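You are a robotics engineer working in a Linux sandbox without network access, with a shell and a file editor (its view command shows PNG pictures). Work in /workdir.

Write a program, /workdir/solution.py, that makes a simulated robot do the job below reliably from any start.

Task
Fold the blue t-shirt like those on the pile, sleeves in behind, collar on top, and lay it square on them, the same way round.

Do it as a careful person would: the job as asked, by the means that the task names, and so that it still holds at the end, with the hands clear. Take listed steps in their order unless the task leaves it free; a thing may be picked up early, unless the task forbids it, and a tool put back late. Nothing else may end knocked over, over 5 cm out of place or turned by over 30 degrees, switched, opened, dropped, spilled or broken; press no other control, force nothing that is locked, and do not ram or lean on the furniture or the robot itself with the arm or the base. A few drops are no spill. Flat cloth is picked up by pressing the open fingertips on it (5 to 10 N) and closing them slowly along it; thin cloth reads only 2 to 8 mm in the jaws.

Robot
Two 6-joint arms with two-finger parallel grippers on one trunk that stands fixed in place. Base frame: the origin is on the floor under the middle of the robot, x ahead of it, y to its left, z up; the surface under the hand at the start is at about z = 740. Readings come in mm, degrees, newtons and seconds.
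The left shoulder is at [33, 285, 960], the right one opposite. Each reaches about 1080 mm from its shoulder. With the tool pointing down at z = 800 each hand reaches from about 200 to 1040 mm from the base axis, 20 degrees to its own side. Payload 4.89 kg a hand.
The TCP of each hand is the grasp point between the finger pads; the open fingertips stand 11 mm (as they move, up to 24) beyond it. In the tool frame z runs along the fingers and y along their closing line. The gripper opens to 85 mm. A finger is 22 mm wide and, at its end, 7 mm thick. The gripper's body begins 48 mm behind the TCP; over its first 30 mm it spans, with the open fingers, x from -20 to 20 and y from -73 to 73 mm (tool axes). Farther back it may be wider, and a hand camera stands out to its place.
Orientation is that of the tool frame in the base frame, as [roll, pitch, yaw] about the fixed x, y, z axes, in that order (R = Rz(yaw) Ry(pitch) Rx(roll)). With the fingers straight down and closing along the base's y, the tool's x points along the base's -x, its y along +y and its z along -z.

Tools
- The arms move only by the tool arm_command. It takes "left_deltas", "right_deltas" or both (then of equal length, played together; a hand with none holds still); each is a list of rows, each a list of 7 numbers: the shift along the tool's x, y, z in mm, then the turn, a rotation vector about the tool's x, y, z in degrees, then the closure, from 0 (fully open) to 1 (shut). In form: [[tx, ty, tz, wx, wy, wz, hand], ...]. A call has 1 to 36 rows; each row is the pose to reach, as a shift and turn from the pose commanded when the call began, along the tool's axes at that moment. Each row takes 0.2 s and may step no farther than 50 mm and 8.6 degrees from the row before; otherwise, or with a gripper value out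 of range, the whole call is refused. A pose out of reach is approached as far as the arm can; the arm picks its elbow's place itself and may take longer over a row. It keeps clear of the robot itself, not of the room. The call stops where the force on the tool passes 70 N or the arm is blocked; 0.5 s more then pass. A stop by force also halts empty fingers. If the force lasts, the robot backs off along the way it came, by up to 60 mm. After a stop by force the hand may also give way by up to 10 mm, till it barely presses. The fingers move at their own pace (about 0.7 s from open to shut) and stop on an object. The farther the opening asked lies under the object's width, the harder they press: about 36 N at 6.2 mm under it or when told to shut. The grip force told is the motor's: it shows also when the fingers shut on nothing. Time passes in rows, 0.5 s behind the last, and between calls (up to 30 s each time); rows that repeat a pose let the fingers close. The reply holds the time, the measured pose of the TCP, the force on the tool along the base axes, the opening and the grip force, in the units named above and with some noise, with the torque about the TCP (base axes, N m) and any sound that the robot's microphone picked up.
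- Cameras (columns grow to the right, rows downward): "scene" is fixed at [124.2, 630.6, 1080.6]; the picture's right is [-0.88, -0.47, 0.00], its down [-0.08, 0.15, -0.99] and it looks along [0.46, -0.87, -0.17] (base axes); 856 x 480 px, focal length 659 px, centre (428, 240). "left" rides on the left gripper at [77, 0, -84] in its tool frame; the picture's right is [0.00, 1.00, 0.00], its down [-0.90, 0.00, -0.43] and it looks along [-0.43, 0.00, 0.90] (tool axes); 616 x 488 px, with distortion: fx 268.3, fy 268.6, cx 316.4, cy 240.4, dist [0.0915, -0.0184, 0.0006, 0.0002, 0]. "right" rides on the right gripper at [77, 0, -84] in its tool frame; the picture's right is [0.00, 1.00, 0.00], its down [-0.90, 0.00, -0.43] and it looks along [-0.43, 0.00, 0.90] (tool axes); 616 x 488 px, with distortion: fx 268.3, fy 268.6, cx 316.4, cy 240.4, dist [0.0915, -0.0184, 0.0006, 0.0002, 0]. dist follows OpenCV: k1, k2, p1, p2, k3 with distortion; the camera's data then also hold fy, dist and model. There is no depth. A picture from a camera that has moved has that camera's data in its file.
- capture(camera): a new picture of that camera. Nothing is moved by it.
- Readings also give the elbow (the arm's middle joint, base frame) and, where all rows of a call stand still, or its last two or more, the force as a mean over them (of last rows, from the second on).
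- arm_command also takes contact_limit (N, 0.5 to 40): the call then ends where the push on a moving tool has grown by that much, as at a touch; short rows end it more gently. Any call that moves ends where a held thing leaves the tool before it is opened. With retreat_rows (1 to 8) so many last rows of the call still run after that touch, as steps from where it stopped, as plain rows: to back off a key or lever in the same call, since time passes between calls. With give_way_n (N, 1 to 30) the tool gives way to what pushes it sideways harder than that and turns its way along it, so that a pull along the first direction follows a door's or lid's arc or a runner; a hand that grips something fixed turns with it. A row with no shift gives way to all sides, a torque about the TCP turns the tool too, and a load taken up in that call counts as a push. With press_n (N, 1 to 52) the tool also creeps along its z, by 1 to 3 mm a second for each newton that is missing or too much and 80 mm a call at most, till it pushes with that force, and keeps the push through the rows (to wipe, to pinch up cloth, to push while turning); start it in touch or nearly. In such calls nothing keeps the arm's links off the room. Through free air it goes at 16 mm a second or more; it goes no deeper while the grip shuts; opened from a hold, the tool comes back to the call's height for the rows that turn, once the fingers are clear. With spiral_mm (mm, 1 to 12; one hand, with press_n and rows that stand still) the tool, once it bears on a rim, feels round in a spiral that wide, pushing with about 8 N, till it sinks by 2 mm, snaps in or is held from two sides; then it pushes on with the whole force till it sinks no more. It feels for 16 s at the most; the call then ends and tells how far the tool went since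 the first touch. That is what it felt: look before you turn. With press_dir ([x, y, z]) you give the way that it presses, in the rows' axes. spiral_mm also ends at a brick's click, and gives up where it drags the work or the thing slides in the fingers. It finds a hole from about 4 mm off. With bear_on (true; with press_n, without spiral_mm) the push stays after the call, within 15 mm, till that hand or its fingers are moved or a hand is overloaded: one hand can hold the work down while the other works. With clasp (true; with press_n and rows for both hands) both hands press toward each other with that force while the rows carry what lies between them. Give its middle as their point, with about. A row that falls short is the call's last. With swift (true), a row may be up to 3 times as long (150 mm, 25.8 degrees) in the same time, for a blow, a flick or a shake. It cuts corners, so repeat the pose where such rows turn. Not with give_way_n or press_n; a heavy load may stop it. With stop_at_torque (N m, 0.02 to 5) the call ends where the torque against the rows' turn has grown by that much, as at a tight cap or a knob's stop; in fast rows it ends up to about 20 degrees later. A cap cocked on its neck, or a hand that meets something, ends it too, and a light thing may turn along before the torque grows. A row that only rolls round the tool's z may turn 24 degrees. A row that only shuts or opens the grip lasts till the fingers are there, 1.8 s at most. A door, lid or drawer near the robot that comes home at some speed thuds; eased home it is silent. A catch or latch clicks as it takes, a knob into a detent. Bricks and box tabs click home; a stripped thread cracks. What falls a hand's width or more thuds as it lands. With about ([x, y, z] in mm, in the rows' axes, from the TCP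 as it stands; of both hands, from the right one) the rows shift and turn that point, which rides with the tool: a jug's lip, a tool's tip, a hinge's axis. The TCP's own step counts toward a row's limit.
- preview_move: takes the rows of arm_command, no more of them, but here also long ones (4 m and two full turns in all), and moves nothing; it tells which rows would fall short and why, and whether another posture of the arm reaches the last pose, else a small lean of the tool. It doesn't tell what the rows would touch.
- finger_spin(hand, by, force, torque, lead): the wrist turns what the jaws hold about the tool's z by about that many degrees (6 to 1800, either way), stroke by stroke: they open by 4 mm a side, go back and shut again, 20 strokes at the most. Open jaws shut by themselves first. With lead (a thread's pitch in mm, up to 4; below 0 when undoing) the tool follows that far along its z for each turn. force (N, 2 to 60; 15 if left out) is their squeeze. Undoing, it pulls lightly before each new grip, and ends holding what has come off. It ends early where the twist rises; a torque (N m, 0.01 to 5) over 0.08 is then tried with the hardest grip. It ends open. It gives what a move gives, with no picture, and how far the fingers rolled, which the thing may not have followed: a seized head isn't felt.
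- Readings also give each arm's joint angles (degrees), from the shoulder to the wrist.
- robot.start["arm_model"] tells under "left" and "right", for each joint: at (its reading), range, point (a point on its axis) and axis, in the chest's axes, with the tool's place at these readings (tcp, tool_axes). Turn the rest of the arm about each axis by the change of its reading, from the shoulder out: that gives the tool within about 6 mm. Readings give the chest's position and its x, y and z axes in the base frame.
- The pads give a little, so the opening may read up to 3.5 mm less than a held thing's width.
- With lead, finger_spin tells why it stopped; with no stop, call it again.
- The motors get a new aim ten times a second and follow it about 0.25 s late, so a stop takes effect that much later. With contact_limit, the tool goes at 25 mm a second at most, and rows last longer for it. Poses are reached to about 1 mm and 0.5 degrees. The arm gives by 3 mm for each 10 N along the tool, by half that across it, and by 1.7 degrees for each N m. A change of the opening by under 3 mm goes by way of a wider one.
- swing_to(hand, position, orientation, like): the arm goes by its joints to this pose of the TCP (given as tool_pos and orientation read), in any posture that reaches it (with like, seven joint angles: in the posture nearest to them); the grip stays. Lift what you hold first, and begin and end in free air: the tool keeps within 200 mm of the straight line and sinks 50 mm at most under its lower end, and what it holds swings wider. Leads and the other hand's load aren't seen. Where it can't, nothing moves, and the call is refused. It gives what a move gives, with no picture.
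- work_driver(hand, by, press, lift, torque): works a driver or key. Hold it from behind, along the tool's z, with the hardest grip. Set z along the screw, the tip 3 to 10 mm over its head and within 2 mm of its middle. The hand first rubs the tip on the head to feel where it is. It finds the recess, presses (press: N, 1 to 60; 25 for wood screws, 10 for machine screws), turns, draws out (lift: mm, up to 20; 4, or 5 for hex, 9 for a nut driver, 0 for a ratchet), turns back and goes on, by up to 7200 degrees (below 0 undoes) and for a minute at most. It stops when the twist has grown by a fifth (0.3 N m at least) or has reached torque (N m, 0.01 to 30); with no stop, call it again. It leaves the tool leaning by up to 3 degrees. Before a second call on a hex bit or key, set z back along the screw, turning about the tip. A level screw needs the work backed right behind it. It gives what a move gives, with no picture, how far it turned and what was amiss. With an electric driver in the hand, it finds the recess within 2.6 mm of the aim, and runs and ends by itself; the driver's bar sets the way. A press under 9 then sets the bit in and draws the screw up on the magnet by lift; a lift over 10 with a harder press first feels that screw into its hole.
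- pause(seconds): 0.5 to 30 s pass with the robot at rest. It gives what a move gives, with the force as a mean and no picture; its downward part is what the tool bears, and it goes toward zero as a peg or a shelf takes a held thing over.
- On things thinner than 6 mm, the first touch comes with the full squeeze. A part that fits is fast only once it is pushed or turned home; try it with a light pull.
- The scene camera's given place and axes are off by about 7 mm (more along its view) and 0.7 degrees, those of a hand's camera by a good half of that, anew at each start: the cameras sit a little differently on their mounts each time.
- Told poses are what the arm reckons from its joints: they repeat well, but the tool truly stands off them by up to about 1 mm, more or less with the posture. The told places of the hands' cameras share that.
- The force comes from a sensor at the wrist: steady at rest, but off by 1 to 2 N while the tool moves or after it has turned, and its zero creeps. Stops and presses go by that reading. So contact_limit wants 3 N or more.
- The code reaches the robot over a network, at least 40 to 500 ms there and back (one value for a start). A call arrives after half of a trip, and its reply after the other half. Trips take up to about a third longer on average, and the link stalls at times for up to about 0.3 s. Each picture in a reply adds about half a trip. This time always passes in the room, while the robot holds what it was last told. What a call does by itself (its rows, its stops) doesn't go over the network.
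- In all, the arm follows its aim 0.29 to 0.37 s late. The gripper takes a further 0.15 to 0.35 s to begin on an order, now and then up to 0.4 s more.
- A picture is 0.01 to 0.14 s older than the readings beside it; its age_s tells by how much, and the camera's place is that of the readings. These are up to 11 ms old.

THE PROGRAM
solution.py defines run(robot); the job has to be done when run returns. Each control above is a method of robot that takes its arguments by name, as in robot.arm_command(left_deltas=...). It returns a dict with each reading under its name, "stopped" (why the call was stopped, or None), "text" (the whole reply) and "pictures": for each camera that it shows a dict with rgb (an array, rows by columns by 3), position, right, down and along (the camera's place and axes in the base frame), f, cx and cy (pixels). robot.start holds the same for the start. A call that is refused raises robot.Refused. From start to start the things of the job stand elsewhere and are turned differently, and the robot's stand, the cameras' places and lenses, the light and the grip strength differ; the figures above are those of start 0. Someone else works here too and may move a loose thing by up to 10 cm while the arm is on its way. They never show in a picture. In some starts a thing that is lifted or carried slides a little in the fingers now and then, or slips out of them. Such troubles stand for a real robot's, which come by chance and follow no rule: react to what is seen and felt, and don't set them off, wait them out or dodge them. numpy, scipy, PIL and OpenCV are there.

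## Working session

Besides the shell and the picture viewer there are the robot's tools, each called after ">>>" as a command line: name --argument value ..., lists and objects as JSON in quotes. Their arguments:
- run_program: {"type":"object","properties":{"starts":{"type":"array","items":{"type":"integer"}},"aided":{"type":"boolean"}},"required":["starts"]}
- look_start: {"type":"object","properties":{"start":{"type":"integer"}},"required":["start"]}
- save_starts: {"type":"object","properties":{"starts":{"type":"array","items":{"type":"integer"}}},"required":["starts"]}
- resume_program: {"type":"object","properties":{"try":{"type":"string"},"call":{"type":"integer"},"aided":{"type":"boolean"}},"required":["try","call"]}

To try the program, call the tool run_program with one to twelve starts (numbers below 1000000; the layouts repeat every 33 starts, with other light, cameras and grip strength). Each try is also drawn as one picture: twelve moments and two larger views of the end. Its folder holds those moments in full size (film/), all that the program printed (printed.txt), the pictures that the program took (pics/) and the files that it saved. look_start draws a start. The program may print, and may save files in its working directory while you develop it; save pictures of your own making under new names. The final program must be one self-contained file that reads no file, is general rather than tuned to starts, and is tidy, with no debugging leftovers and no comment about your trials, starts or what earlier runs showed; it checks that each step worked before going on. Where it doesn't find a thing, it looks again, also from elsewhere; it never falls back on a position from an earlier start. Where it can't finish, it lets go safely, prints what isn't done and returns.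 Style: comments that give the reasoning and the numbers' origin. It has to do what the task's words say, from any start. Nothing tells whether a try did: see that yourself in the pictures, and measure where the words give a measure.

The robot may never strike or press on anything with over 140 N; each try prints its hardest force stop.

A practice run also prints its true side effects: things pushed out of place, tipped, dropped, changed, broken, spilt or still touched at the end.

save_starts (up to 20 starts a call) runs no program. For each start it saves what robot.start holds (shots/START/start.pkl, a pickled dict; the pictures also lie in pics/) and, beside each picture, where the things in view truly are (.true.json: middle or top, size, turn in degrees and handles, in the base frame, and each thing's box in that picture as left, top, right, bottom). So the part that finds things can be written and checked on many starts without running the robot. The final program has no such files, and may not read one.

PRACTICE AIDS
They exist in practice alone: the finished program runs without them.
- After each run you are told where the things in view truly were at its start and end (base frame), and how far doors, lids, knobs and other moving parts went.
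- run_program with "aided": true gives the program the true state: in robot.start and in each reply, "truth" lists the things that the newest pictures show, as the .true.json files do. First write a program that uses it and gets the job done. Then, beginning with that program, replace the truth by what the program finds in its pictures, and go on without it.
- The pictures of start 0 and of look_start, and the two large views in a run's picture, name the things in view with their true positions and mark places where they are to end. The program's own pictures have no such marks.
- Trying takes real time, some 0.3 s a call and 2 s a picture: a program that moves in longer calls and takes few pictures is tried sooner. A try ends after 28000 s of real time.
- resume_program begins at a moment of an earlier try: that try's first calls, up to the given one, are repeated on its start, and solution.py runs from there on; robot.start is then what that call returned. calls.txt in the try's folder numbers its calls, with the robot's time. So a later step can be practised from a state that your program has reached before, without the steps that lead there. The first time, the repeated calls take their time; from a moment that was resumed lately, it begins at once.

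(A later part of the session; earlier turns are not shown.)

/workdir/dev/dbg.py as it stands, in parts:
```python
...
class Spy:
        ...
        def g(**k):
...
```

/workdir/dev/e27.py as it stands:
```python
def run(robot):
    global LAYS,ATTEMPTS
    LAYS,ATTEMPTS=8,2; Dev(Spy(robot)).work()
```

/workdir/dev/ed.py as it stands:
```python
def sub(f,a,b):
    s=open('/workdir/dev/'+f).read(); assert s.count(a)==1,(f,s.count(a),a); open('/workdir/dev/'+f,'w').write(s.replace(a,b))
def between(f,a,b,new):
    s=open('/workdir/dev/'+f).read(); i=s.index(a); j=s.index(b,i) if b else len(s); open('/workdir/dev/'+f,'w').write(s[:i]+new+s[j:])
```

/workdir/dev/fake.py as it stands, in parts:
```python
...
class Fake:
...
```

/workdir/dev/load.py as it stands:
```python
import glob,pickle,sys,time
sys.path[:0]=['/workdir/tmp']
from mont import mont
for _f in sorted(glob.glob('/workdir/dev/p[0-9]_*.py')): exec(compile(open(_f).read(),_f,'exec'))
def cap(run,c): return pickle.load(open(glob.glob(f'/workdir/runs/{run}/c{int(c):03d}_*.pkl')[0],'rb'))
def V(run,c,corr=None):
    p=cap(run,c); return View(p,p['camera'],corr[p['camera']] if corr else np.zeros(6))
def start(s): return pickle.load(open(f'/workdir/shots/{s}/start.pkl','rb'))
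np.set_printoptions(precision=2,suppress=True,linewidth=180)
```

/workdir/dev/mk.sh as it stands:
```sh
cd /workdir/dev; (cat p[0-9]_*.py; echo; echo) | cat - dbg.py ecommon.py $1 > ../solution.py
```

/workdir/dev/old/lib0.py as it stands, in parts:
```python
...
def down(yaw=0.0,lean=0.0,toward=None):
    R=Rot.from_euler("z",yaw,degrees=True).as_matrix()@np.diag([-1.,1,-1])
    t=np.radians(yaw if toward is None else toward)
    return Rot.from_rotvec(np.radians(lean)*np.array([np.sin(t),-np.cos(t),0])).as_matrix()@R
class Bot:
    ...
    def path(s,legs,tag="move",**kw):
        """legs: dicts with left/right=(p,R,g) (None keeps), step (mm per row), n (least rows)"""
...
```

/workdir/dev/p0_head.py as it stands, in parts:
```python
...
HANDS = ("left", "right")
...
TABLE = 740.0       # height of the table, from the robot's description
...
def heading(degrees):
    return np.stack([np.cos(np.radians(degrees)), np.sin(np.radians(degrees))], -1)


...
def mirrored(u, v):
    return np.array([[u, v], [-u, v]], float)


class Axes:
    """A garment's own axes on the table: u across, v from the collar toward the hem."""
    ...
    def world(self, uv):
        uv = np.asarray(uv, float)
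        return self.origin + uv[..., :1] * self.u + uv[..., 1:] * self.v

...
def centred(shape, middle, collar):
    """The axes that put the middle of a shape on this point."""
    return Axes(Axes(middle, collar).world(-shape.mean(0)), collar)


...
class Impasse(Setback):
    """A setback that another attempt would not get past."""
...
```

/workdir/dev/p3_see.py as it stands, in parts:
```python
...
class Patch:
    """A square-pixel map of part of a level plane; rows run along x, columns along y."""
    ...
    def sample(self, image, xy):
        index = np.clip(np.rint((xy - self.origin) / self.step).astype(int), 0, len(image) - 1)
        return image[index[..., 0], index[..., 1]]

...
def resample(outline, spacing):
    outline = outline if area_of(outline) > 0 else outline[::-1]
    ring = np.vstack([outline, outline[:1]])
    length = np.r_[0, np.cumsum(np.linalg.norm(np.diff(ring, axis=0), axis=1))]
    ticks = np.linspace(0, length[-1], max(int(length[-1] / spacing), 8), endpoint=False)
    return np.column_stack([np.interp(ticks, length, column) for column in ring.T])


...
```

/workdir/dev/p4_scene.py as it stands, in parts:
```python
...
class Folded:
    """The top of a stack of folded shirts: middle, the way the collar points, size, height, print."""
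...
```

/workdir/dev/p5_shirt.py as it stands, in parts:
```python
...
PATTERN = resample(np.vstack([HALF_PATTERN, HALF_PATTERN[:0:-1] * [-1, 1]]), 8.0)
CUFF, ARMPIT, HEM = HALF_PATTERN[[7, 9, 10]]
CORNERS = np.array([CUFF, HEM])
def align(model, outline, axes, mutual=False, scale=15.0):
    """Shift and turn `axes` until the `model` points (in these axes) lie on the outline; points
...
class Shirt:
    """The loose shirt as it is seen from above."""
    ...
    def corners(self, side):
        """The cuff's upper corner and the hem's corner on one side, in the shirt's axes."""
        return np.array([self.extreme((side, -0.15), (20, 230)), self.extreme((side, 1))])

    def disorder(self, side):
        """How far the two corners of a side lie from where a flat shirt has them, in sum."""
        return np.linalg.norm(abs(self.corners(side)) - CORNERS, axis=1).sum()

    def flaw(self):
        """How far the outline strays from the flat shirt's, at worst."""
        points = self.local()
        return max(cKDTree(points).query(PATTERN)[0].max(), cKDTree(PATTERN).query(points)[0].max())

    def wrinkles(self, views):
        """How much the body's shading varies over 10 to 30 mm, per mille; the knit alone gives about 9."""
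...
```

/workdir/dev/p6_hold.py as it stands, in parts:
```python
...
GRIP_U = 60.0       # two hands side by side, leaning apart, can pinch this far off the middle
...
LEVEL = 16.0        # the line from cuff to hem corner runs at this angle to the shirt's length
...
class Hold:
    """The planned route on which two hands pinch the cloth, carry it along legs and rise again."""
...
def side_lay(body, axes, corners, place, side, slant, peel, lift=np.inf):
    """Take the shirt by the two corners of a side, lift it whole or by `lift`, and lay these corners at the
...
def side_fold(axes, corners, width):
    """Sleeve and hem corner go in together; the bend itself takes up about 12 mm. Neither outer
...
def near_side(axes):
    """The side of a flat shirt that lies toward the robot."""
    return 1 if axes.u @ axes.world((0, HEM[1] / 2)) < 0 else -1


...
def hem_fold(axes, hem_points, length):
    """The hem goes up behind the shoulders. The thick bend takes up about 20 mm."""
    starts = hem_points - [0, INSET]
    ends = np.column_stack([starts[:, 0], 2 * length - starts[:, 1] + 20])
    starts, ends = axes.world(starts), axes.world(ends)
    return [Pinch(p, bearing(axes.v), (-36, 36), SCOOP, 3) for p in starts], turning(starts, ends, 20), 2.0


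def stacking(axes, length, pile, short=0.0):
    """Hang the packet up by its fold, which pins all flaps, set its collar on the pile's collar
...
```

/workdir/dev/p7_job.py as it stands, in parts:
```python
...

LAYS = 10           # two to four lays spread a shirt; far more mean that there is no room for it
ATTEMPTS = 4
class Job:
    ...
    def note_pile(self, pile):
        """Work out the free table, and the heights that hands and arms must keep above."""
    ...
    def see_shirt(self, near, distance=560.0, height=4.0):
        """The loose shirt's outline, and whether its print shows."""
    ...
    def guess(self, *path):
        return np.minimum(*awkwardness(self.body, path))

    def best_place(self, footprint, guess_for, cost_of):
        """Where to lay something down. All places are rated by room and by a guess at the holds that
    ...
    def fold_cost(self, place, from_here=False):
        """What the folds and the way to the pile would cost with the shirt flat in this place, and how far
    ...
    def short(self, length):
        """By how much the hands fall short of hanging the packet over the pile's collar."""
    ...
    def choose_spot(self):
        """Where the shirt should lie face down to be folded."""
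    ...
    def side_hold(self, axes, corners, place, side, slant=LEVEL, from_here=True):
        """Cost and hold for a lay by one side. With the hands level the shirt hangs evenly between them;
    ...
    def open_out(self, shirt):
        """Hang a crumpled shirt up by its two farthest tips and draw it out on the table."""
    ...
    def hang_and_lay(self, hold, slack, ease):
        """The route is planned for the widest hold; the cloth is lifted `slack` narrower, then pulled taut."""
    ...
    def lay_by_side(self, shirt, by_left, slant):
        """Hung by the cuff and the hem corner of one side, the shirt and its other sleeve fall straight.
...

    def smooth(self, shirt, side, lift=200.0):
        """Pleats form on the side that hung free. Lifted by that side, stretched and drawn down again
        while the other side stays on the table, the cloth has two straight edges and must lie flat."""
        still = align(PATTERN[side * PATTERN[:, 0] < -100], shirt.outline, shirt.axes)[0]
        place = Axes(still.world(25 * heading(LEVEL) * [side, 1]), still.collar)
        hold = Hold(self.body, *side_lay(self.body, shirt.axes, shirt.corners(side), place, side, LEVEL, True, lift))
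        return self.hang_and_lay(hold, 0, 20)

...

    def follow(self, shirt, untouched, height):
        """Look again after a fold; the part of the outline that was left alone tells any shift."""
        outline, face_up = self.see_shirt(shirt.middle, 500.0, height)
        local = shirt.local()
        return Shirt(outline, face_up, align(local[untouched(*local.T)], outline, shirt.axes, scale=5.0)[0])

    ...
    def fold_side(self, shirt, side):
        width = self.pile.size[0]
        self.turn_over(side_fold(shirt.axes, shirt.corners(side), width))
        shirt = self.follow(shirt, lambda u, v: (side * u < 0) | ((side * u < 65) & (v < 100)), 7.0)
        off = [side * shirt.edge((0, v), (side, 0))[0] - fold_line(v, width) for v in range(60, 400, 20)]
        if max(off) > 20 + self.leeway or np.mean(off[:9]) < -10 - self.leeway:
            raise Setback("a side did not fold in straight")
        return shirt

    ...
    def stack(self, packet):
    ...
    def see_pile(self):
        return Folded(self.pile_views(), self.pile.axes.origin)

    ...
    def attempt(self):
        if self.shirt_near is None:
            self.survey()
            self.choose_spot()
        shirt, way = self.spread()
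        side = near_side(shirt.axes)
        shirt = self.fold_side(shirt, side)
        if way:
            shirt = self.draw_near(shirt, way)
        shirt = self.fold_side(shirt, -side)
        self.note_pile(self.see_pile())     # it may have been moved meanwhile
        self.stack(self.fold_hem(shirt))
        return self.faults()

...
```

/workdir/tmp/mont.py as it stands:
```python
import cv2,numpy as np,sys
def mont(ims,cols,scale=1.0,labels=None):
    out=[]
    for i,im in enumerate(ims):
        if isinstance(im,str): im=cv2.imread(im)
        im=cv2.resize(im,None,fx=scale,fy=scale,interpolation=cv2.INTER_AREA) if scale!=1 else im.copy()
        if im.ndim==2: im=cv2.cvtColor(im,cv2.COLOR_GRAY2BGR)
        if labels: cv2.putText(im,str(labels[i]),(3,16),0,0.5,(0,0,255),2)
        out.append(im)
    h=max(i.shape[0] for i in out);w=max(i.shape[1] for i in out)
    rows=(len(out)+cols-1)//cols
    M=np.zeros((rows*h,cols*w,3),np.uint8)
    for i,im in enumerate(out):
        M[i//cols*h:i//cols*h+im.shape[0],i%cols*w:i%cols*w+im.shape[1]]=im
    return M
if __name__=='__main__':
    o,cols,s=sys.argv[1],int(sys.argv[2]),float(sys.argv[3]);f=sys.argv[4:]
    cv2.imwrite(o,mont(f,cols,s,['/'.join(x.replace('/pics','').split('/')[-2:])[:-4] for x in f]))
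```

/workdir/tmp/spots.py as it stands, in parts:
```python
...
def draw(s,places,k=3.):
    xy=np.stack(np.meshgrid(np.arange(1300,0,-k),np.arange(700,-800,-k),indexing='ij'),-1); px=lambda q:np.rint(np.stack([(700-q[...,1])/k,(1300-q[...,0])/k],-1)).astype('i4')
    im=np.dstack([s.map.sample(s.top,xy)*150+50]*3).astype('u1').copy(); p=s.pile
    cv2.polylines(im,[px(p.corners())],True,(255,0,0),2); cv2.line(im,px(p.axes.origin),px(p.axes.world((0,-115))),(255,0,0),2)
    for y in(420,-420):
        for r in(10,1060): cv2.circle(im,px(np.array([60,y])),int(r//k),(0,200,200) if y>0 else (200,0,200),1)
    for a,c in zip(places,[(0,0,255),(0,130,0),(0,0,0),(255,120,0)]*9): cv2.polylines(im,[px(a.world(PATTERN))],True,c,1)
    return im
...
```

View /workdir/tmp/a.png

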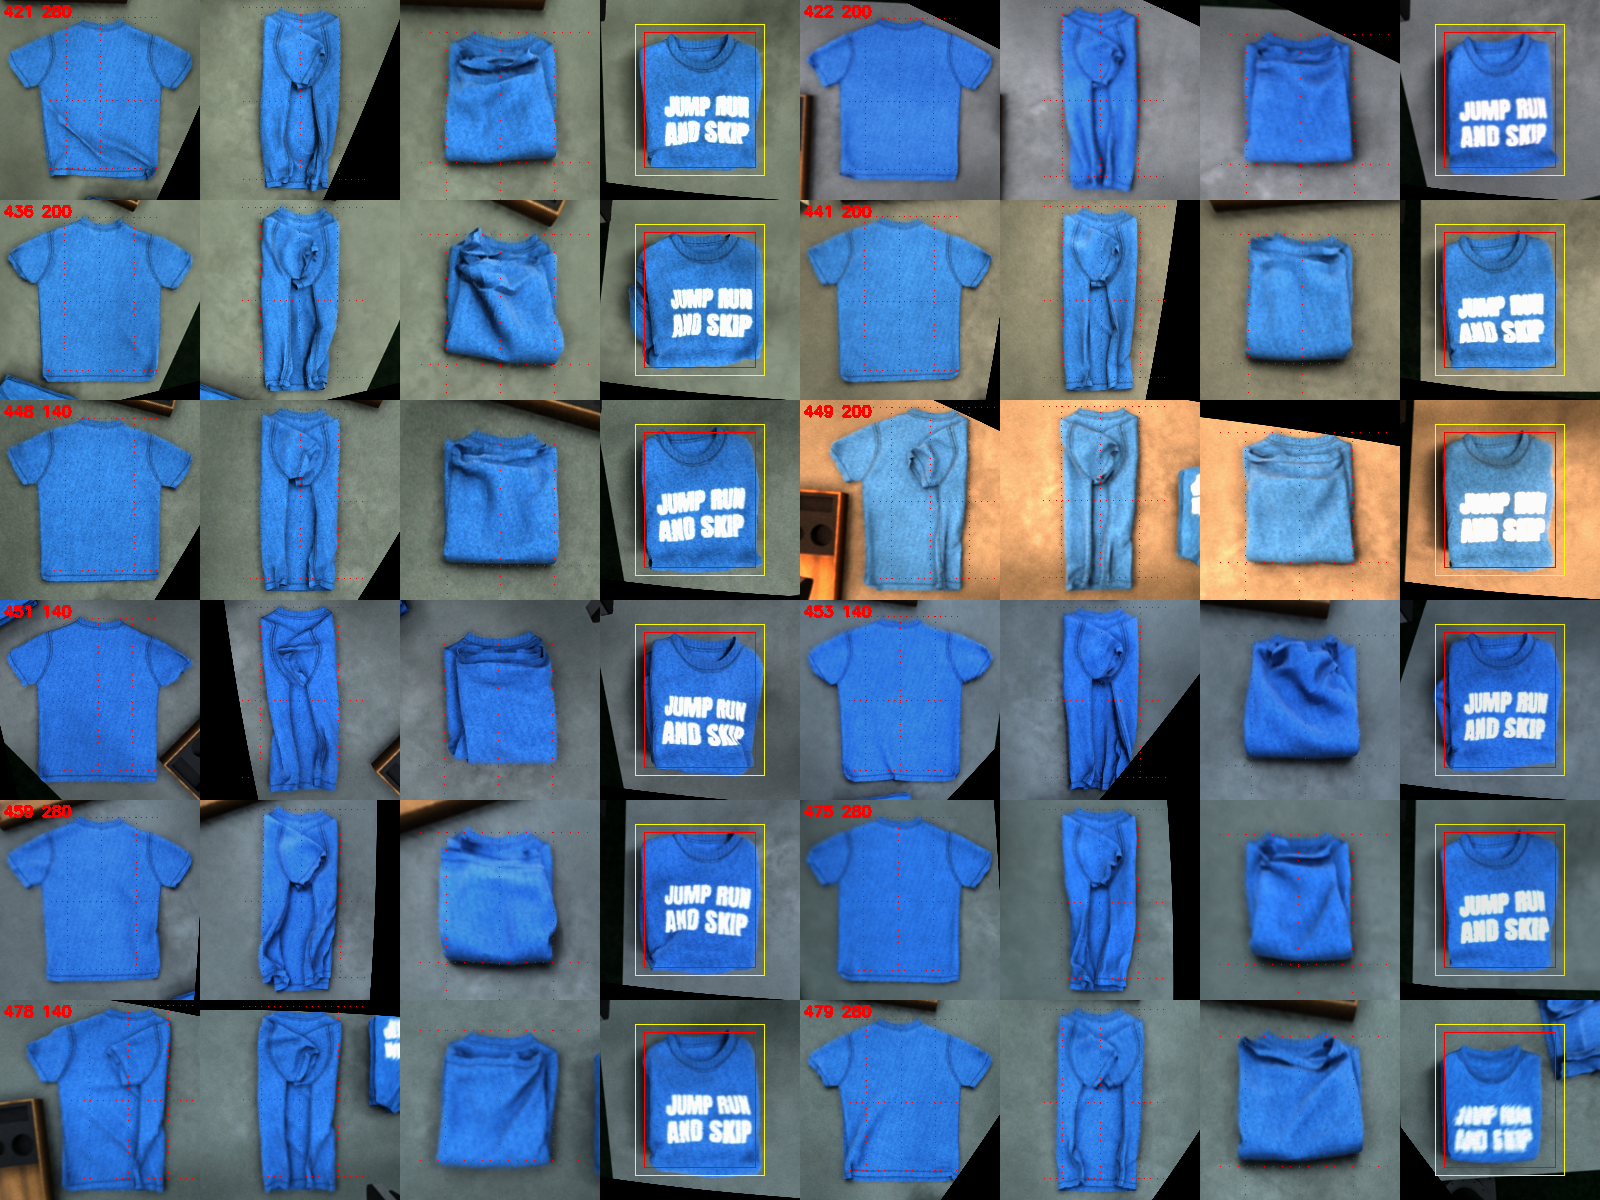

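```bash
cd /workdir/runs; for d in 03[1245]_*; do echo -n "${d: -3}:$(grep -m1 '^#pile' $d/log.txt | sed 's/.*\] .* \[\(.*\), \(.*\)\] \(.*\)/\1x\2x\3/') "; done; echo; cat > ../tmp/pin.py <<'EOF'
"""pin.py runs: pinches that needed more than one try, by step"""
import sys,glob,re,collections
n=collections.Counter()
for pat in sys.argv[1:]:
  for f in sorted(glob.glob(f'/workdir/runs/{pat}*/log.txt')):
    seq=[]
    for l in list(open(f))+['#hold x 0 0 0']:
        if l.startswith('#hold'):
            if len(seq)>2: print(f.split('/')[3].replace('_start','_'),name,ways,[p[4:] for p in eval(line[line.index('[('):])[0][1]],*seq)
            name,ways,seq,line=l.split()[1],l.split()[4],[],l; n[name]+=1
        if 'press_n' in l: seq.append('/'.join(re.findall(r' g (\S+)',l)))
print(dict(n))
EOF
python3 ../tmp/pin.py 031 032 034 035
```

```text
364:184x223x55 365:183x222x55 368:182x220x61 370:185x224x55 372:183x222x58 373:183x222x61 376:184x222x58 378:185x222x58 381:183x222x58 385:183x222x58 387:184x223x58 394:183x221x61 399:184x220x61 402:183x221x55 403:186x223x58 404:182x222x58 406:181x220x58 408:184x222x58 412: 416:188x222x58 419:184x222x58 421:182x228x55 422:183x222x58 423:184x222x58 432:185x224x61 436:184x223x55 441:183x221x58 445:183x222x58 446:203x223x55 448:184x224x58 449: 451:183x222x58 453:183x223x55 454:183x221x58 455:182x222x58 459:184x222x58 421:182x222x58 422:182x222x58 436:184x225x55 441:182x220x58 448:184x223x58 449:183x223x55 451:183x223x58 453:184x223x55 459:184x222x58 475:183x221x61 478:185x222x55 479:206x223x61 
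031_365 lay_by_side l12,r36 [[26, -10], [21, 24]] 3.7/44.0 3.7/0.0 3.7/1.9
031_365 lay_by_side l24,r24 [[24, -3], [25, 20]] 3.3/44.0 3.3/0.0 3.3/0.0 3.3/1.5
031_373 lay_by_side r36,l60 [[24, -15], [2, 12]] 44.0/1.6 0.0/1.6 1.6/1.6
031_373 lay_by_side r24,l0 [[0, 0], [-3, 12]] 44.0/0.0 44.0/0.0 44.0/0.0
031_376 fold_hem r12,l0 [[27, -20], [19, -12]] 44.5/2.8 1.5/2.8 1.5/2.8 1.5/2.8
031_378 fold_hem r36,l0 [[38, -16], [26, 2]] 44.6/5.6 1.7/5.6 0.0/5.6 1.7/5.6
031_385 fold_hem r0,l0 [[-13, 9], [23, 12]] 44.1/1.5 44.1/3.0 3.0/3.0
032_419 fold_hem r0,l36 [[19, -2], [-6, -9]] 44.0/4.3 1.6/4.3 2.4/4.3
032_422 open_out l36,r0 [[6, 5], [0, 0]] 0.0/44.5 0.8/44.5 1.6/44.5 1.6/2.9
034_451 open_out r24,l0 [[-7, -14], [3, 24]] 44.3/0.0 44.3/3.2 2.4/3.2
034_455 open_out l24,r0 [[21, 11], [0, 0]] 0.0/44.8 1.1/44.8 1.1/3.2
035_451 open_out r24,l0 [[-7, -15], [3, 24]] 44.3/0.0 44.3/2.7 2.4/2.7
035_451 attempt r0,l0 [[-16, 9], [40, 11]] 44.3/4.1 44.3/6.5 7.6/6.5
035_453 fold_hem l-24,r0 [[-49, 3], [29, -6]] 0.0/44.4 0.9/44.4 0.0/44.4 1.7/44.4 1.7/3.2
035_475 fold_hem r0,l0 [[32, -20], [16, -15]] 44.5/2.8 1.7/2.8 2.0/2.8
{'open_out': 53, 'lay_by_side': 117, 'fold_side': 81, 'fold_hem': 39, 'attempt': 39, 'x': 48, 'smooth': 24}
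```

```bash
cd /workdir/tmp; cat spots.py; cat > t.py <<'EOF'
exec(open('/workdir/dev/load.py').read())
sys.path.insert(0,'/workdir/dev'); import fake,os
def job(n):
    M=pickle.load(open(f'/workdir/tmp/maps/{n}.pkl','rb')); s=Job(fake.Fake(n,globals())); s.map=Patch(M['c'],800,4.); s.top=M['top']; p=Folded.__new__(Folded); vars(p).update(M['pile']); p.axes=Axes(*p.axes); s.note_pile(p); return s
if __name__=='__main__':
  C=range(100,291,10); print('  ',*['%3d'%c for c in C])
  for n in range(33):
    if not os.path.exists(f'maps/{n}.pkl'): continue
    s=job(n); cells=s.map.xy[::2,::2][s.room[::2,::2]>130]; out=[]
    for c in C:
        A=centred(PATTERN,cells[:,None],np.full((len(cells),1),float(c))); m=s.map.sample(s.room,A.world(PATTERN[::2])).min(1)
        hem=A.world(np.array([[0,420.]]))[:,0]; far=np.max([np.linalg.norm(hem-a.base[:2],axis=1) for a in s.body.arms.values()],0)
        out.append(np.max(m[far<1040],initial=-99))
    print('%2d'%n,*['%3d'%x for x in out],'pile',s.pile.axes.origin.round(),round(s.pile.axes.collar))
EOF
cp t.py jb.py; python3 t.py
```

```text
"""spots.py layouts: for each collar direction, best roomy spot by guess; draw"""
import sys,os; sys.path[:0]=['/workdir','/workdir/dev','/workdir/tmp']
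import solution as S,fake,numpy as np,pickle,time
from solution import *
from mont import mont
def job(n):
    M=pickle.load(open(f'/workdir/tmp/maps/{n}.pkl','rb')); s=Job(fake.Fake(n,vars(S)))
    s.map=Patch(M['c'],800,4.); s.top=M['top']; p=Folded.__new__(Folded); vars(p).update(M['pile']); p.axes=Axes(*p.axes); s.note_pile(p); s.heap=M['heap']; return s
def draw(s,places,k=3.):
    xy=np.stack(np.meshgrid(np.arange(1300,0,-k),np.arange(700,-800,-k),indexing='ij'),-1); px=lambda q:np.rint(np.stack([(700-q[...,1])/k,(1300-q[...,0])/k],-1)).astype('i4')
    im=np.dstack([s.map.sample(s.top,xy)*150+50]*3).astype('u1').copy(); p=s.pile
    cv2.polylines(im,[px(p.corners())],True,(255,0,0),2); cv2.line(im,px(p.axes.origin),px(p.axes.world((0,-115))),(255,0,0),2)
    for y in(420,-420):
        for r in(10,1060): cv2.circle(im,px(np.array([60,y])),int(r//k),(0,200,200) if y>0 else (200,0,200),1)
    for a,c in zip(places,[(0,0,255),(0,130,0),(0,0,0),(255,120,0)]*9): cv2.polylines(im,[px(a.world(PATTERN))],True,c,1)
    return im
if __name__=='__main__':
  ims=[]
  for n in map(int,sys.argv[1:]):
    s=job(n); length=s.pile.size[1]
    cells=s.map.xy[::3,::3][s.room[::3,::3]>150]; res=[]
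    for c in range(0,360,10):
        ax=Axes(Axes(cells[:,None],c).world(-PATTERN.mean(0)),c)
        room=s.map.sample(s.room,ax.world(PATTERN[::3])).min(-1)
        sw=[s.map.sample(s.room,ax.world(PATTERN[::3]-50*heading(16)*[t,1])).min(-1) for t in(1,-1)]
        sides=[ax.world((CORNERS-[(50,20),(20,5)])*[side,1]) for side in(1,-1)]
        g=sum(s.guess((p,0)) for p in sides)+s.guess(*[(ax.world(mirrored(GRIP_U,v)),0) for v in(HEM[1]+30,80)])+s.guess((ax.world(mirrored(GRIP_U,length)),0),(s.pile.axes.world(mirrored(-GRIP_U,length)),0))
        for t,w in zip((1,-1),sw):
            gg=np.where((room>15)&(w>-5),g+s.guess((ax.world((CORNERS*[-1,1]-[70,100])*[t,1]),420)),1e9); k=gg.argmin(); res.append((gg[k],c,t,ax.origin[k,0],room[k],w[k]))
    res.sort(key=lambda r:r[0]); print(n,[(round(r[0]),r[1],r[2],R1(r[3])) for r in res[:10]])
    ims.append(draw(s,[Axes(r[3],r[1]) for r in res[:4]]))
  cv2.imwrite('a.png',mont(ims,3,1,sys.argv[1:]))
   100 110 120 130 140 150 160 170 180 190 200 210 220 230 240 250 260 270 280 290
 0  88  79  60  62  54  60  60  53  51  48  40  52  72  96 111 116 113 101  88  92 pile [497. 308.] -2
 1  99  95  91  86  77  76  82  88 100  92  76  68  70  88 108 132 123  98  82  80 pile [421. 245.] -10
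 2  28  28  -4 -22 -55 -76 -99 -99 -99 -99 -99 -62 -39  -8  28  39  44  52  60  72 pile [605. -46.] 41
 3  62  44  40  32  31  28  28  36  52  48  40  46  48  48  50  46  43  51  59  67 pile [590. 349.] -3
 4  56  44  34  24  32  28  28  32  42  43  40  44  69  88 103 125 120 100  80  80 pile [459. 179.] -4
 5  26  12  -4  -8  -8   4  20  40  52  42  29  36  52  72  85  87  70  48  44  53 pile [537.  85.] -16
 6 -12 -20 -20 -26 -28 -28 -12  -4  24  36  32  40  68  92 118 128 120  92  76  80 pile [510.  74.] 5
 7  28  26  39  39  37  28  21  14   5  -4   4  11  31  36  32  21  12   8  16  25 pile [508. 251.] 53
 8  36  32  20  14  11   4  12  32  44  39  28  39  52  72  82  87  72  48  44  52 pile [564. 228.] -2
 9  32  20   8  -4  -8   4  16  28  48  44  36  44  42  48  48  44  42  50  60  72 pile [667. 248.] -5
10  62  20 -23 -50 -76 -73 -73 -73 -69 -69 -42 -21  -8  14  31  22  20  22  21  28 pile [572. 134.] 29
11  87  88  84  76  80  72  80  96  92  76  60  50  66  84  98 114 104  80  68  76 pile [379. 263.] 8
12  95  85  70  67  61  68  70  65  62  61  60  58  80  96 111 116 101  80  75  83 pile [452. 258.] 1
13  72  54  53  52  52  51  54  56  73  72  60  55  75  96 116 116 103  77  72  80 pile [391. 146.] 2
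14   4 -16 -24 -28 -28 -20   4  25  45  44  44  48  65  87 108 112 100  72  62  72 pile [409.  -0.] -6
15  32  23  14   4  -4  -8  12  28  28  20   8 -12 -36 -36 -24  -8   8  32  32  36 pile [750. 432.] -12
16  40  28  21  16  16  12  12  28  45  40  24  36  55  65  65  72  72  48  44  56 pile [567. 275.] -5
17  36  24   8  -4  -4  -4   4  16  35  28  36  36  52  74  96 116 124 100  78  72 pile [458. 115.] -6
18  48  39  32  30  25  20  24  36  45  40  34  48  60  60  66  59  56  60  64  73 pile [598. 292.] 5
19  64  48  40  31  35  34  34  40  51  48  36  44  64  82  96  98  84  62  55  65 pile [496. 244.] -9
20  64  44  37  28  32  32  31  32  44  41  31  40  63  79  80  76  60  44  52  60 pile [533. 283.] 5
21  20  12   4  -8  -8  -4  16  28  42  40  36  44  60  84  98 116 104  80  68  75 pile [545. 131.] -2
22  20  21  25  33  31 -11 -39 -62 -70 -76 -76 -93 -99 -99 -90 -76 -76 -70 -62 -39 pile [478. 528.] 35
23  40  24  20  12  12  12  20  32  50  46  41  52  72  92 112 116 116  96  84  88 pile [562. 201.] -4
24  11  -4  -5  -4  -8 -12  -8   8  34  28  28  28  54  68  66  67  51  48  54  64 pile [537.  63.] 19
25  35  26  16  12   8   4  12  28  42  36  24  39  60  82  84  84  69  48  50  57 pile [516. 174.] -1
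26  52  34  30  21  24  25  26  36  50  46  32  37  55  77  92  93  79  56  48  56 pile [507. 236.] -12
27  92  79  73  68  64  73  76  80  93  86  72  64  84 104 116 127 116  91  83  89 pile [371. 160.] 3
28  48  35  24  25  24  16  20  32  45  40  36  45  73  91 109 132 128 104  85  84 pile [446. 134.] -1
29   5  -5 -25 -71 -99 -99 -99 -99 -99 -99 -99 -99 -99 -99 -99 -99 -99 -99 -99 -99 pile [613. 474.] 50
30  53  44  36  28  20  24  32  48  53  48  44  59  83  99 100  96  80  65  70  80 pile [542. 167.] 2
31 -32 -52 -68 -72 -78 -68 -53 -44 -24 -20  -8  -8 -12  -8   8  21  28  32  35  39 pile [849. 276.] -6
32  35  32  20  12   4   4  20  36  48  44  36  44  59  68  72  75  76  72  60  71 pile [617. 243.] -8
```

```bash
cd /workdir/tmp; cat > t.py <<'EOF'
from jb import *
for n in map(int,sys.argv[1:]):
    s=job(n); got={}
    def bp(footprint,guess_for,cost_of): got.update(f=footprint,g=guess_for,c=cost_of)
    s.best_place=bp; s.choose_spot(); F=got['f']; cells=s.map.xy[::4,::4][s.room[::4,::4]>130]; w,l=s.pile.size; out=[]
    for c in (170,180,190,210,220,230,240,250,260,280):
        A=centred(F,cells[:,None],np.full((len(cells),1),float(c))); room=s.map.sample(s.room,A.world(F)).min(-1); g=got['g'](A)+(np.maximum(45-room,0)/14)**2; k=g.argmin(); p=centred(F,cells[k],float(c))
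        H=lambda st:Hold(s.body,*st[:3],from_here=False)
        sn=[int((s.body.ground(p.world((HEM*[-1,1]-np.outer((20,50,80,110),heading(LEVEL)))*[q,1]))>TABLE).sum()) for q in(1,-1)]
        hem=H(hem_fold(p,mirrored(GRIP_U,HEM[1]),l)); lean=[int(abs(q[h][4:]@heading(q[h][3]))) for st,q in hem.route if st.name=='down' for h in HANDS]
        out.append('%d @%d %s g %.1f room %d snag %s lay %s side %s hem %d %s stack %d'%(n,c,cells[k].round(),g[k],room[k],sn,[int(s.side_hold(p,CORNERS*[-q,1],p,q,from_here=False)[0]) for q in(1,-1)],[int(H(side_fold(p,CORNERS*[q,1],w)).cost) for q in(1,-1)],hem.cost,lean,H(stacking(p,l,s.pile)).cost))
    print('\n'.join(out))
EOF
export OMP_NUM_THREADS=1 OPENBLAS_NUM_THREADS=1; (python3 t.py 25 4 > /tmp/o1 &  python3 t.py 24 8 > /tmp/o2; wait); sleep 3; cat /tmp/o1 /tmp/o2
```

```text
25 @170 [ 503. -214.] g 7.9 room 20 snag [0, 4] lay [23, 1080] side [2468, 27] hem 5 [19, 3] stack 4
25 @180 [ 519. -214.] g 6.3 room 32 snag [0, 3] lay [14, 2484] side [2418, 6] hem 3 [12, 3] stack 4
25 @190 [ 535. -182.] g 8.4 room 24 snag [0, 0] lay [8, 320] side [1061, 2] hem 3 [8, 8] stack 4
25 @210 [ 663. -134.] g 6.8 room 29 snag [0, 0] lay [9, 101] side [4374, 1] hem 10 [4, 15] stack 4
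25 @220 [ 695. -134.] g 6.0 room 34 snag [0, 0] lay [8, 1175] side [5497, 0] hem 17 [28, 12] stack 4
25 @230 [759. -86.] g 7.6 room 32 snag [0, 0] lay [9, 6603] side [5051, 0] hem 37 [39, 32] stack 4
25 @240 [ 775. -102.] g 8.6 room 45 snag [1, 0] lay [8, 307] side [3290, 0] hem 44 [40, 28] stack 5
25 @250 [ 791. -102.] g 11.5 room 43 snag [2, 0] lay [6, 304] side [38, 0] hem 34 [40, 24] stack 8
25 @260 [ 695. -198.] g 6.8 room 24 snag [0, 0] lay [3, 278] side [3, 0] hem 19 [7, 8] stack 18
25 @280 [ 679. -182.] g 5.1 room 39 snag [0, 0] lay [1, 28] side [6, 0] hem 16 [3, 32] stack 27
4 @170 [ 561. -214.] g 13.7 room 24 snag [0, 4] lay [23, 2975] side [3321, 17] hem 7 [28, 4] stack 3
4 @180 [ 545. -198.] g 10.7 room 21 snag [0, 2] lay [18, 2604] side [2435, 11] hem 3 [16, 3] stack 4
4 @190 [ 561. -182.] g 9.3 room 32 snag [0, 0] lay [12, 3695] side [2605, 6] hem 3 [8, 7] stack 4
4 @210 [ 641. -134.] g 7.9 room 40 snag [0, 0] lay [6, 69] side [3663, 0] hem 17 [24, 12] stack 4
4 @220 [ 673. -118.] g 7.3 room 50 snag [0, 0] lay [5, 98] side [4243, 0] hem 51 [40, 31] stack 4
4 @230 [705. -86.] g 6.9 room 44 snag [0, 0] lay [4, 1401] side [2677, 0] hem 40 [39, 27] stack 4
4 @240 [753. -70.] g 7.1 room 64 snag [0, 0] lay [4, 295] side [1119, 0] hem 43 [40, 28] stack 5
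4 @250 [ 801. -102.] g 8.7 room 115 snag [0, 0] lay [8, 311] side [1096, 0] hem 43 [24, 32] stack 9
4 @260 [ 689. -198.] g 8.6 room 28 snag [0, 0] lay [3, 275] side [2, 0] hem 17 [7, 7] stack 18
4 @280 [ 625. -182.] g 7.2 room 40 snag [0, 0] lay [1, 9] side [0, 0] hem 13 [3, 40] stack 26
24 @170 [ 489. -330.] g 21.1 room 8 snag [0, 4] lay [2385, 9268] side [5939, 8] hem 15 [36, 0] stack 6
24 @180 [ 505. -330.] g 19.1 room 32 snag [0, 3] lay [2378, 14149] side [5399, 3] hem 14 [32, 4] stack 6
24 @190 [ 505. -282.] g 20.5 room 21 snag [2, 0] lay [15, 9837] side [4873, 0] hem 8 [7, 7] stack 5
24 @210 [ 585. -250.] g 25.3 room 12 snag [4, 0] lay [11, 7087] side [5628, 5] hem 6 [4, 12] stack 5
24 @220 [ 681. -218.] g 24.9 room 11 snag [2, 0] lay [23, 11088] side [6290, 0] hem 9 [24, 12] stack 5
24 @230 [ 761. -154.] g 23.8 room 4 snag [0, 0] lay [37, 16364] side [6001, 6] hem 30 [35, 24] stack 4
24 @240 [ 809. -106.] g 20.7 room 8 snag [0, 2] lay [26, 2669] side [4837, 3] hem 59 [52, 24] stack 7
24 @250 [ 825. -122.] g 17.4 room 14 snag [1, 2] lay [14, 352] side [3137, 0] hem 56 [32, 32] stack 11
24 @260 [ 537. -314.] g 16.4 room 8 snag [0, 0] lay [9, 258] side [0, 4] hem 38 [24, 52] stack 42
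24 @280 [ 585. -298.] g 9.9 room 24 snag [0, 0] lay [4, 16] side [0, 1] hem 35 [0, 15] stack 45
8 @170 [ 563. -171.] g 4.5 room 32 snag [0, 4] lay [17, 39] side [1837, 8] hem 9 [36, 3] stack 3
8 @180 [ 563. -171.] g 3.5 room 40 snag [0, 3] lay [9, 1153] side [1111, 3] hem 3 [16, 4] stack 3
8 @190 [ 579. -139.] g 4.8 room 28 snag [0, 1] lay [7, 1751] side [31, 2] hem 2 [7, 7] stack 3
8 @210 [691. -91.] g 5.7 room 30 snag [0, 0] lay [7, 62] side [4046, 0] hem 16 [4, 35] stack 4
8 @220 [723. -91.] g 9.2 room 28 snag [1, 0] lay [8, 1168] side [5248, 0] hem 24 [40, 28] stack 4
8 @230 [771. -75.] g 11.1 room 36 snag [1, 0] lay [10, 5471] side [5472, 0] hem 48 [39, 32] stack 4
8 @240 [ 579. -155.] g 11.2 room 12 snag [4, 0] lay [11, 38] side [2, 0] hem 6 [0, 12] stack 6
8 @250 [ 595. -155.] g 7.9 room 23 snag [3, 0] lay [4, 25] side [0, 0] hem 14 [16, 4] stack 12
8 @260 [ 691. -139.] g 4.5 room 24 snag [0, 0] lay [3, 268] side [1, 0] hem 20 [32, 4] stack 15
8 @280 [ 643. -139.] g 3.5 room 32 snag [0, 0] lay [0, 9] side [0, 0] hem 19 [8, 8] stack 24
```

```bash
cd /workdir/dev; cat > /tmp/e.py <<'EOF'
from ed import *
between('p7_job.py','    def smooth(self','    def follow(','''    def smoothing(self, shirt, side):
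        """Pleats form on the side that hung free. Lifted by that side to about the middle, stretched and
        drawn down again while the other side stays on the table, the cloth must lie flat."""
        still = align(PATTERN[side * PATTERN[:, 0] < -100], shirt.outline, shirt.axes)[0]
        place = Axes(still.world(20 * heading(LEVEL) * [side, 1]), still.collar)
        return Hold(self.body, *side_lay(self.body, shirt.axes, shirt.corners(side), place, side, LEVEL, True, 220.0))

    def look(self, near):
        return Shirt(*self.see_shirt(near))

    def spread(self):
        """Lay the shirt out until it lies flat and face down. A pleat of 15 mm across it takes
        3.5 % off its area; the demands ease a little with each lay, and the slant is varied."""
        shirt, by_left, smoothed = self.look(self.shirt_near), False, 2
        for lays in range(LAYS + 1):
            ease = max(lays - 3, 0)
            pleated = shirt.wrinkles(self.views) > 12 + ease
            if not (shirt.face_up or pleated) and shirt.spread > 0.985 - 0.005 * ease and shirt.flaw() < 20 + 3 * ease:
                cost, way = self.fold_cost(shirt.axes, True)
                if cost < self.body.IMPOSSIBLE:
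                    return shirt, way
                smoothed = 2
            if lays == LAYS:
                raise Impasse("the shirt will not lie flat within reach")
            held = (1 if by_left else -1) * (-1) ** smoothed        # face down, the wearer's left is +u
            if (smoothed < 1 + pleated and not shirt.face_up and shirt.spread > 0.84 and shirt.side_length(held) > 300
                    and (hold := self.smoothing(shirt, -held)).cost < self.body.IMPOSSIBLE):
                near, smoothed = self.hang_and_lay(hold, 0, 20), smoothed + 1
            elif shirt.spread > 0.55 and min(shirt.disorder(1), shirt.disorder(-1)) < 155:
                (near, by_left), smoothed = self.lay_by_side(shirt, not by_left, LEVEL - 4 * (ease // 2 % 3)), 0
            else:
                near, by_left, smoothed = self.open_out(shirt), False, 2
            shirt = self.look(near)

''')
sub('p5_shirt.py','''    def disorder(self, side):''','''    def side_length(self, side):
        """From cuff to hem corner: 330 mm on a flat shirt."""
        return np.linalg.norm(np.diff(self.corners(side), axis=0))

    def disorder(self, side):''')
sub('p7_job.py','''        side = near_side(shirt.axes)
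        shirt = self.fold_side(shirt, side)''','''        self.note_pile(self.see_pile())     # its size shows better with no heap beside it
        side = near_side(shirt.axes)
        shirt = self.fold_side(shirt, side)''')
sub('p7_job.py','if max(off) > 20 + self.leeway or','if np.abs(off).max() > 21 + self.leeway or')
sub('p7_job.py','LAYS = 10 ','LAYS = 12 ')
EOF
PYTHONPATH=. python3 /tmp/e.py; sh mk.sh e27.py; mkdir -p old35; cp p[0-9]_*.py old35; cd ../tmp; cat > t.py <<'EOF'
from spots import *
ims=[];N=[2,7,10,15,22,29,31,24,14]
P={2:([1029,34],330),7:([986,-77],350),10:([862,-249],260),15:([804,-170],260),22:([682,482],103),31:([838,-324],260),24:([639,-508],280),14:([592,-427],240)}
for n in N:
    s=job(n); im=draw(s,[Axes(*P[n])] if n in P else []); k=3.; px=lambda q:np.rint(np.stack([(700-q[...,1])/k,(1300-q[...,0])/k],-1)).astype('i4'); cv2.polylines(im,[px(s.heap)],True,(255,120,0),2); ims.append(im)
cv2.imwrite('a.png',mont(ims,3,1,list(map(str,N))))
EOF
rm -f a.png; python3 t.py
```

```text
(no output)
```

View /workdir/tmp/a.png

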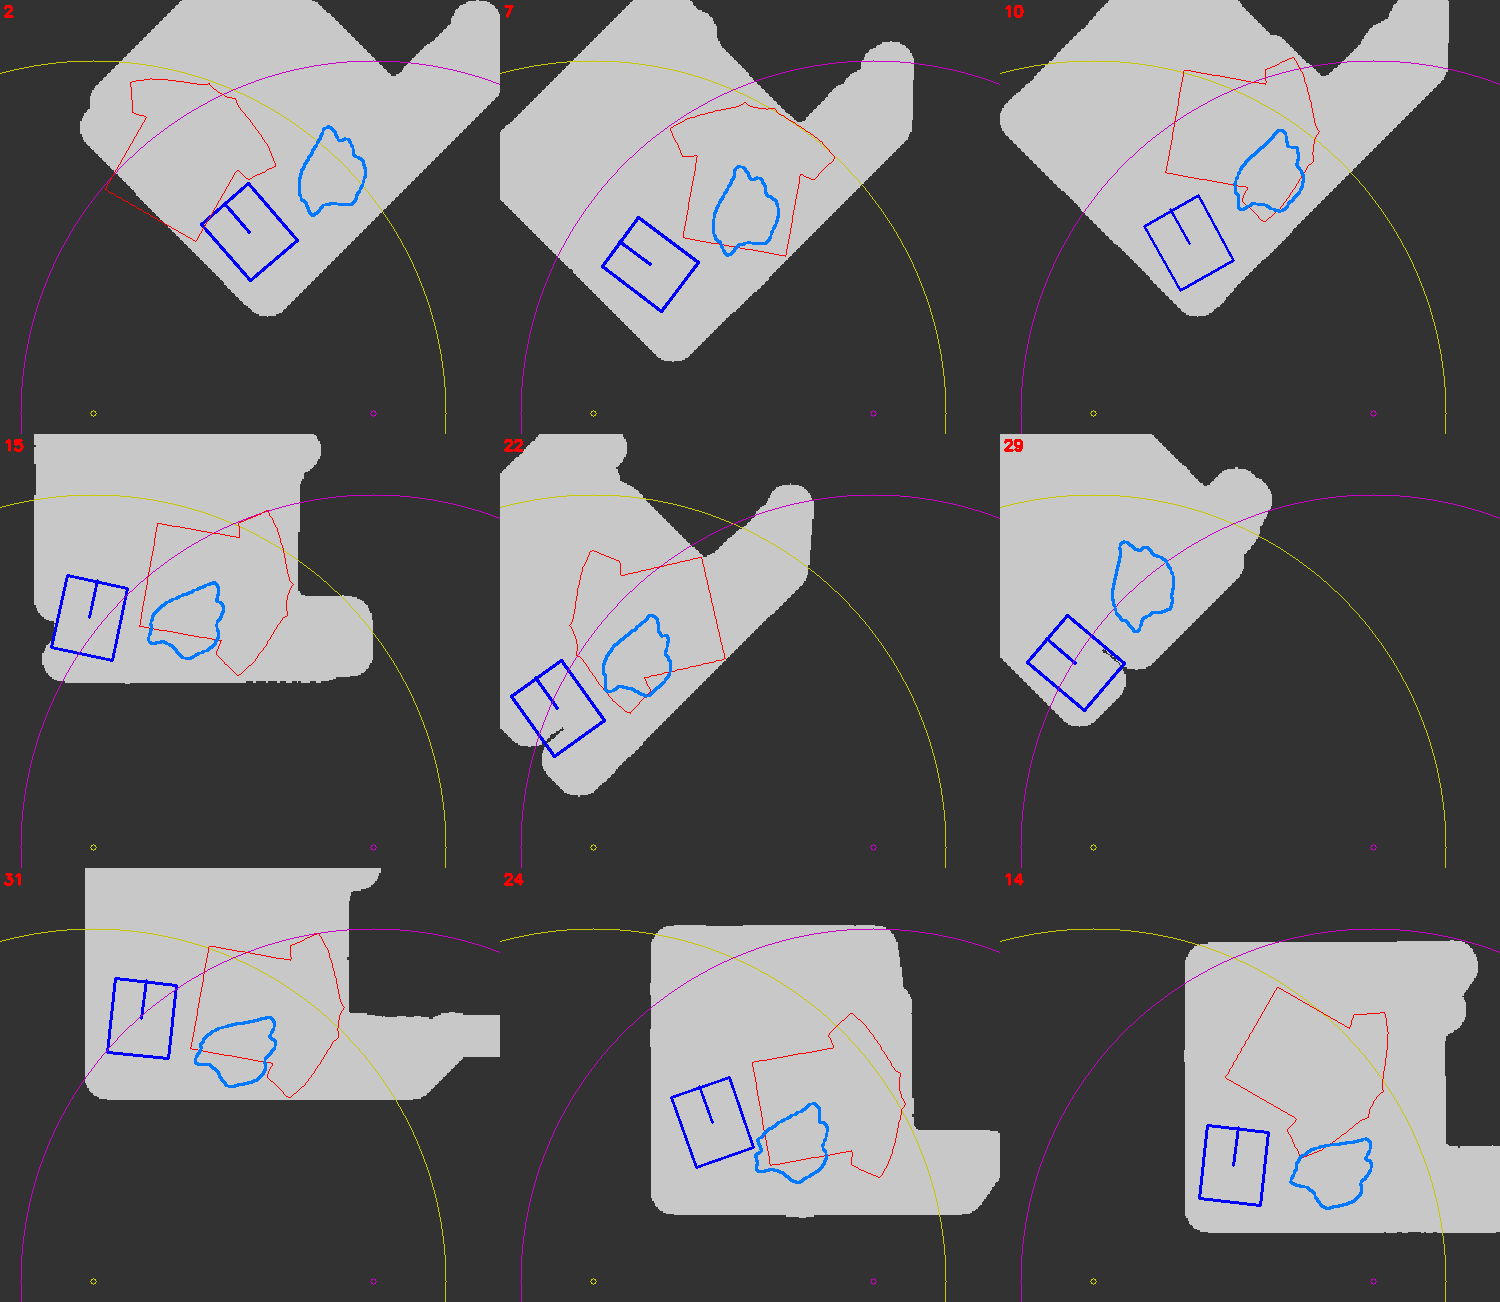

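```bash
cd /workdir/tmp; cat > t.py <<'EOF'
from jb import *
for n in map(int,sys.argv[1:]):
    s=job(n); w,l=s.pile.size; F=resample(np.vstack([mirrored(w/2,0),mirrored(-w/2,HEM[1])]),25); t=time.time()
    def guess_for(axes):
        hem=[(axes.world(mirrored(GRIP_U,v)),0) for v in(HEM[1]+30,80)]
        return s.guess(*hem)+s.guess((axes.world(mirrored(GRIP_U,l)),0),(s.pile.axes.world(mirrored(-GRIP_U,l)),0))
    H=lambda st:Hold(s.body,*st[:3],from_here=False); sh=s.short(l)
    hs=lambda p:(H(hem_fold(p,mirrored(GRIP_U,HEM[1]),l)),H(stacking(p,l,s.pile,sh)))
    p=s.best_place(F,guess_for,lambda p:2*sum(h.cost for h in hs(p)))
    print(n,p.world((0,216)).round(),p.collar,'room',int(s.map.sample(s.room,p.world(F)).min()),'short',sh,*[(int(x.cost),[int(abs(q[h][4:]@heading(q[h][3]))) for st,q in x.route if st.name in('down','laid') for h in HANDS]) for x in hs(p)],'%.0fs'%(time.time()-t))
EOF
export OMP_NUM_THREADS=1 OPENBLAS_NUM_THREADS=1; (python3 t.py 2 7 10 15 4 5 6 > /tmp/o1 &  python3 t.py 22 31 24 14 25 17 9 29 > /tmp/o2; wait); sleep 1; cat /tmp/o1 /tmp/o2
```

```text
2 [ 801. -218.] 230.0 room 36 short 0.0 (34, [40, 24, 12, 0]) (6, [8, 8, 12, 12]) 9s
7 [732.   1.] 260.0 room 39 short 0.0 (27, [24, 4, 11, 12]) (10, [15, 4, 12, 12]) 9s
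10 [819. 225.] 120.0 room 41 short 0.0 (50, [28, 40, 11, 36]) (16, [8, 11, 12, 11]) 17s
15 [721. -16.] 260.0 room 36 short 0.0 (20, [8, 27, 0, 24]) (80, [7, 8, 0, 36]) 35s
4 [ 581. -170.] 200.0 room 46 short 0.0 (3, [7, 8, 11, 12]) (4, [7, 7, 12, 11]) 2s
5 [ 604. -245.] 220.0 room 48 short 0.0 (6, [7, 8, 0, 12]) (8, [7, 8, 11, 12]) 1s
6 [ 632. -174.] 200.0 room 48 short 0.0 (3, [7, 8, 11, 12]) (4, [3, 12, 11, 12]) 2s
22 [671. 211.] 130.0 room 44 short 6.0 (6, [4, 15, 12, 11]) (2165, [8, 8, 0, 35]) 87s
31 [ 796. -170.] 250.0 room 36 short 0.0 (29, [40, 28, 24, 11]) (62, [12, 8, 12, 12]) 18s
24 [ 541. -214.] 200.0 room 56 short 0.0 (4, [3, 12, 11, 12]) (4, [3, 12, 12, 12]) 2s
14 [ 641. -199.] 220.0 room 48 short 0.0 (5, [12, 4, 11, 12]) (7, [7, 8, 12, 12]) 2s
25 [ 547. -206.] 200.0 room 60 short 0.0 (4, [8, 8, 12, 12]) (4, [7, 8, 12, 12]) 2s
17 [ 601. -172.] 210.0 room 53 short 0.0 (3, [8, 7, 12, 11]) (4, [4, 11, 12, 12]) 2s
9 [ 697. -198.] 230.0 room 40 short 0.0 (10, [28, 20, 12, 12]) (8, [7, 8, 12, 12]) 7s
29 [871. 239.] 117.0 room 11 short 54.0 (57, [27, 40, 0, 36]) (2226, [4, 27, 0, 12]) 87s
```

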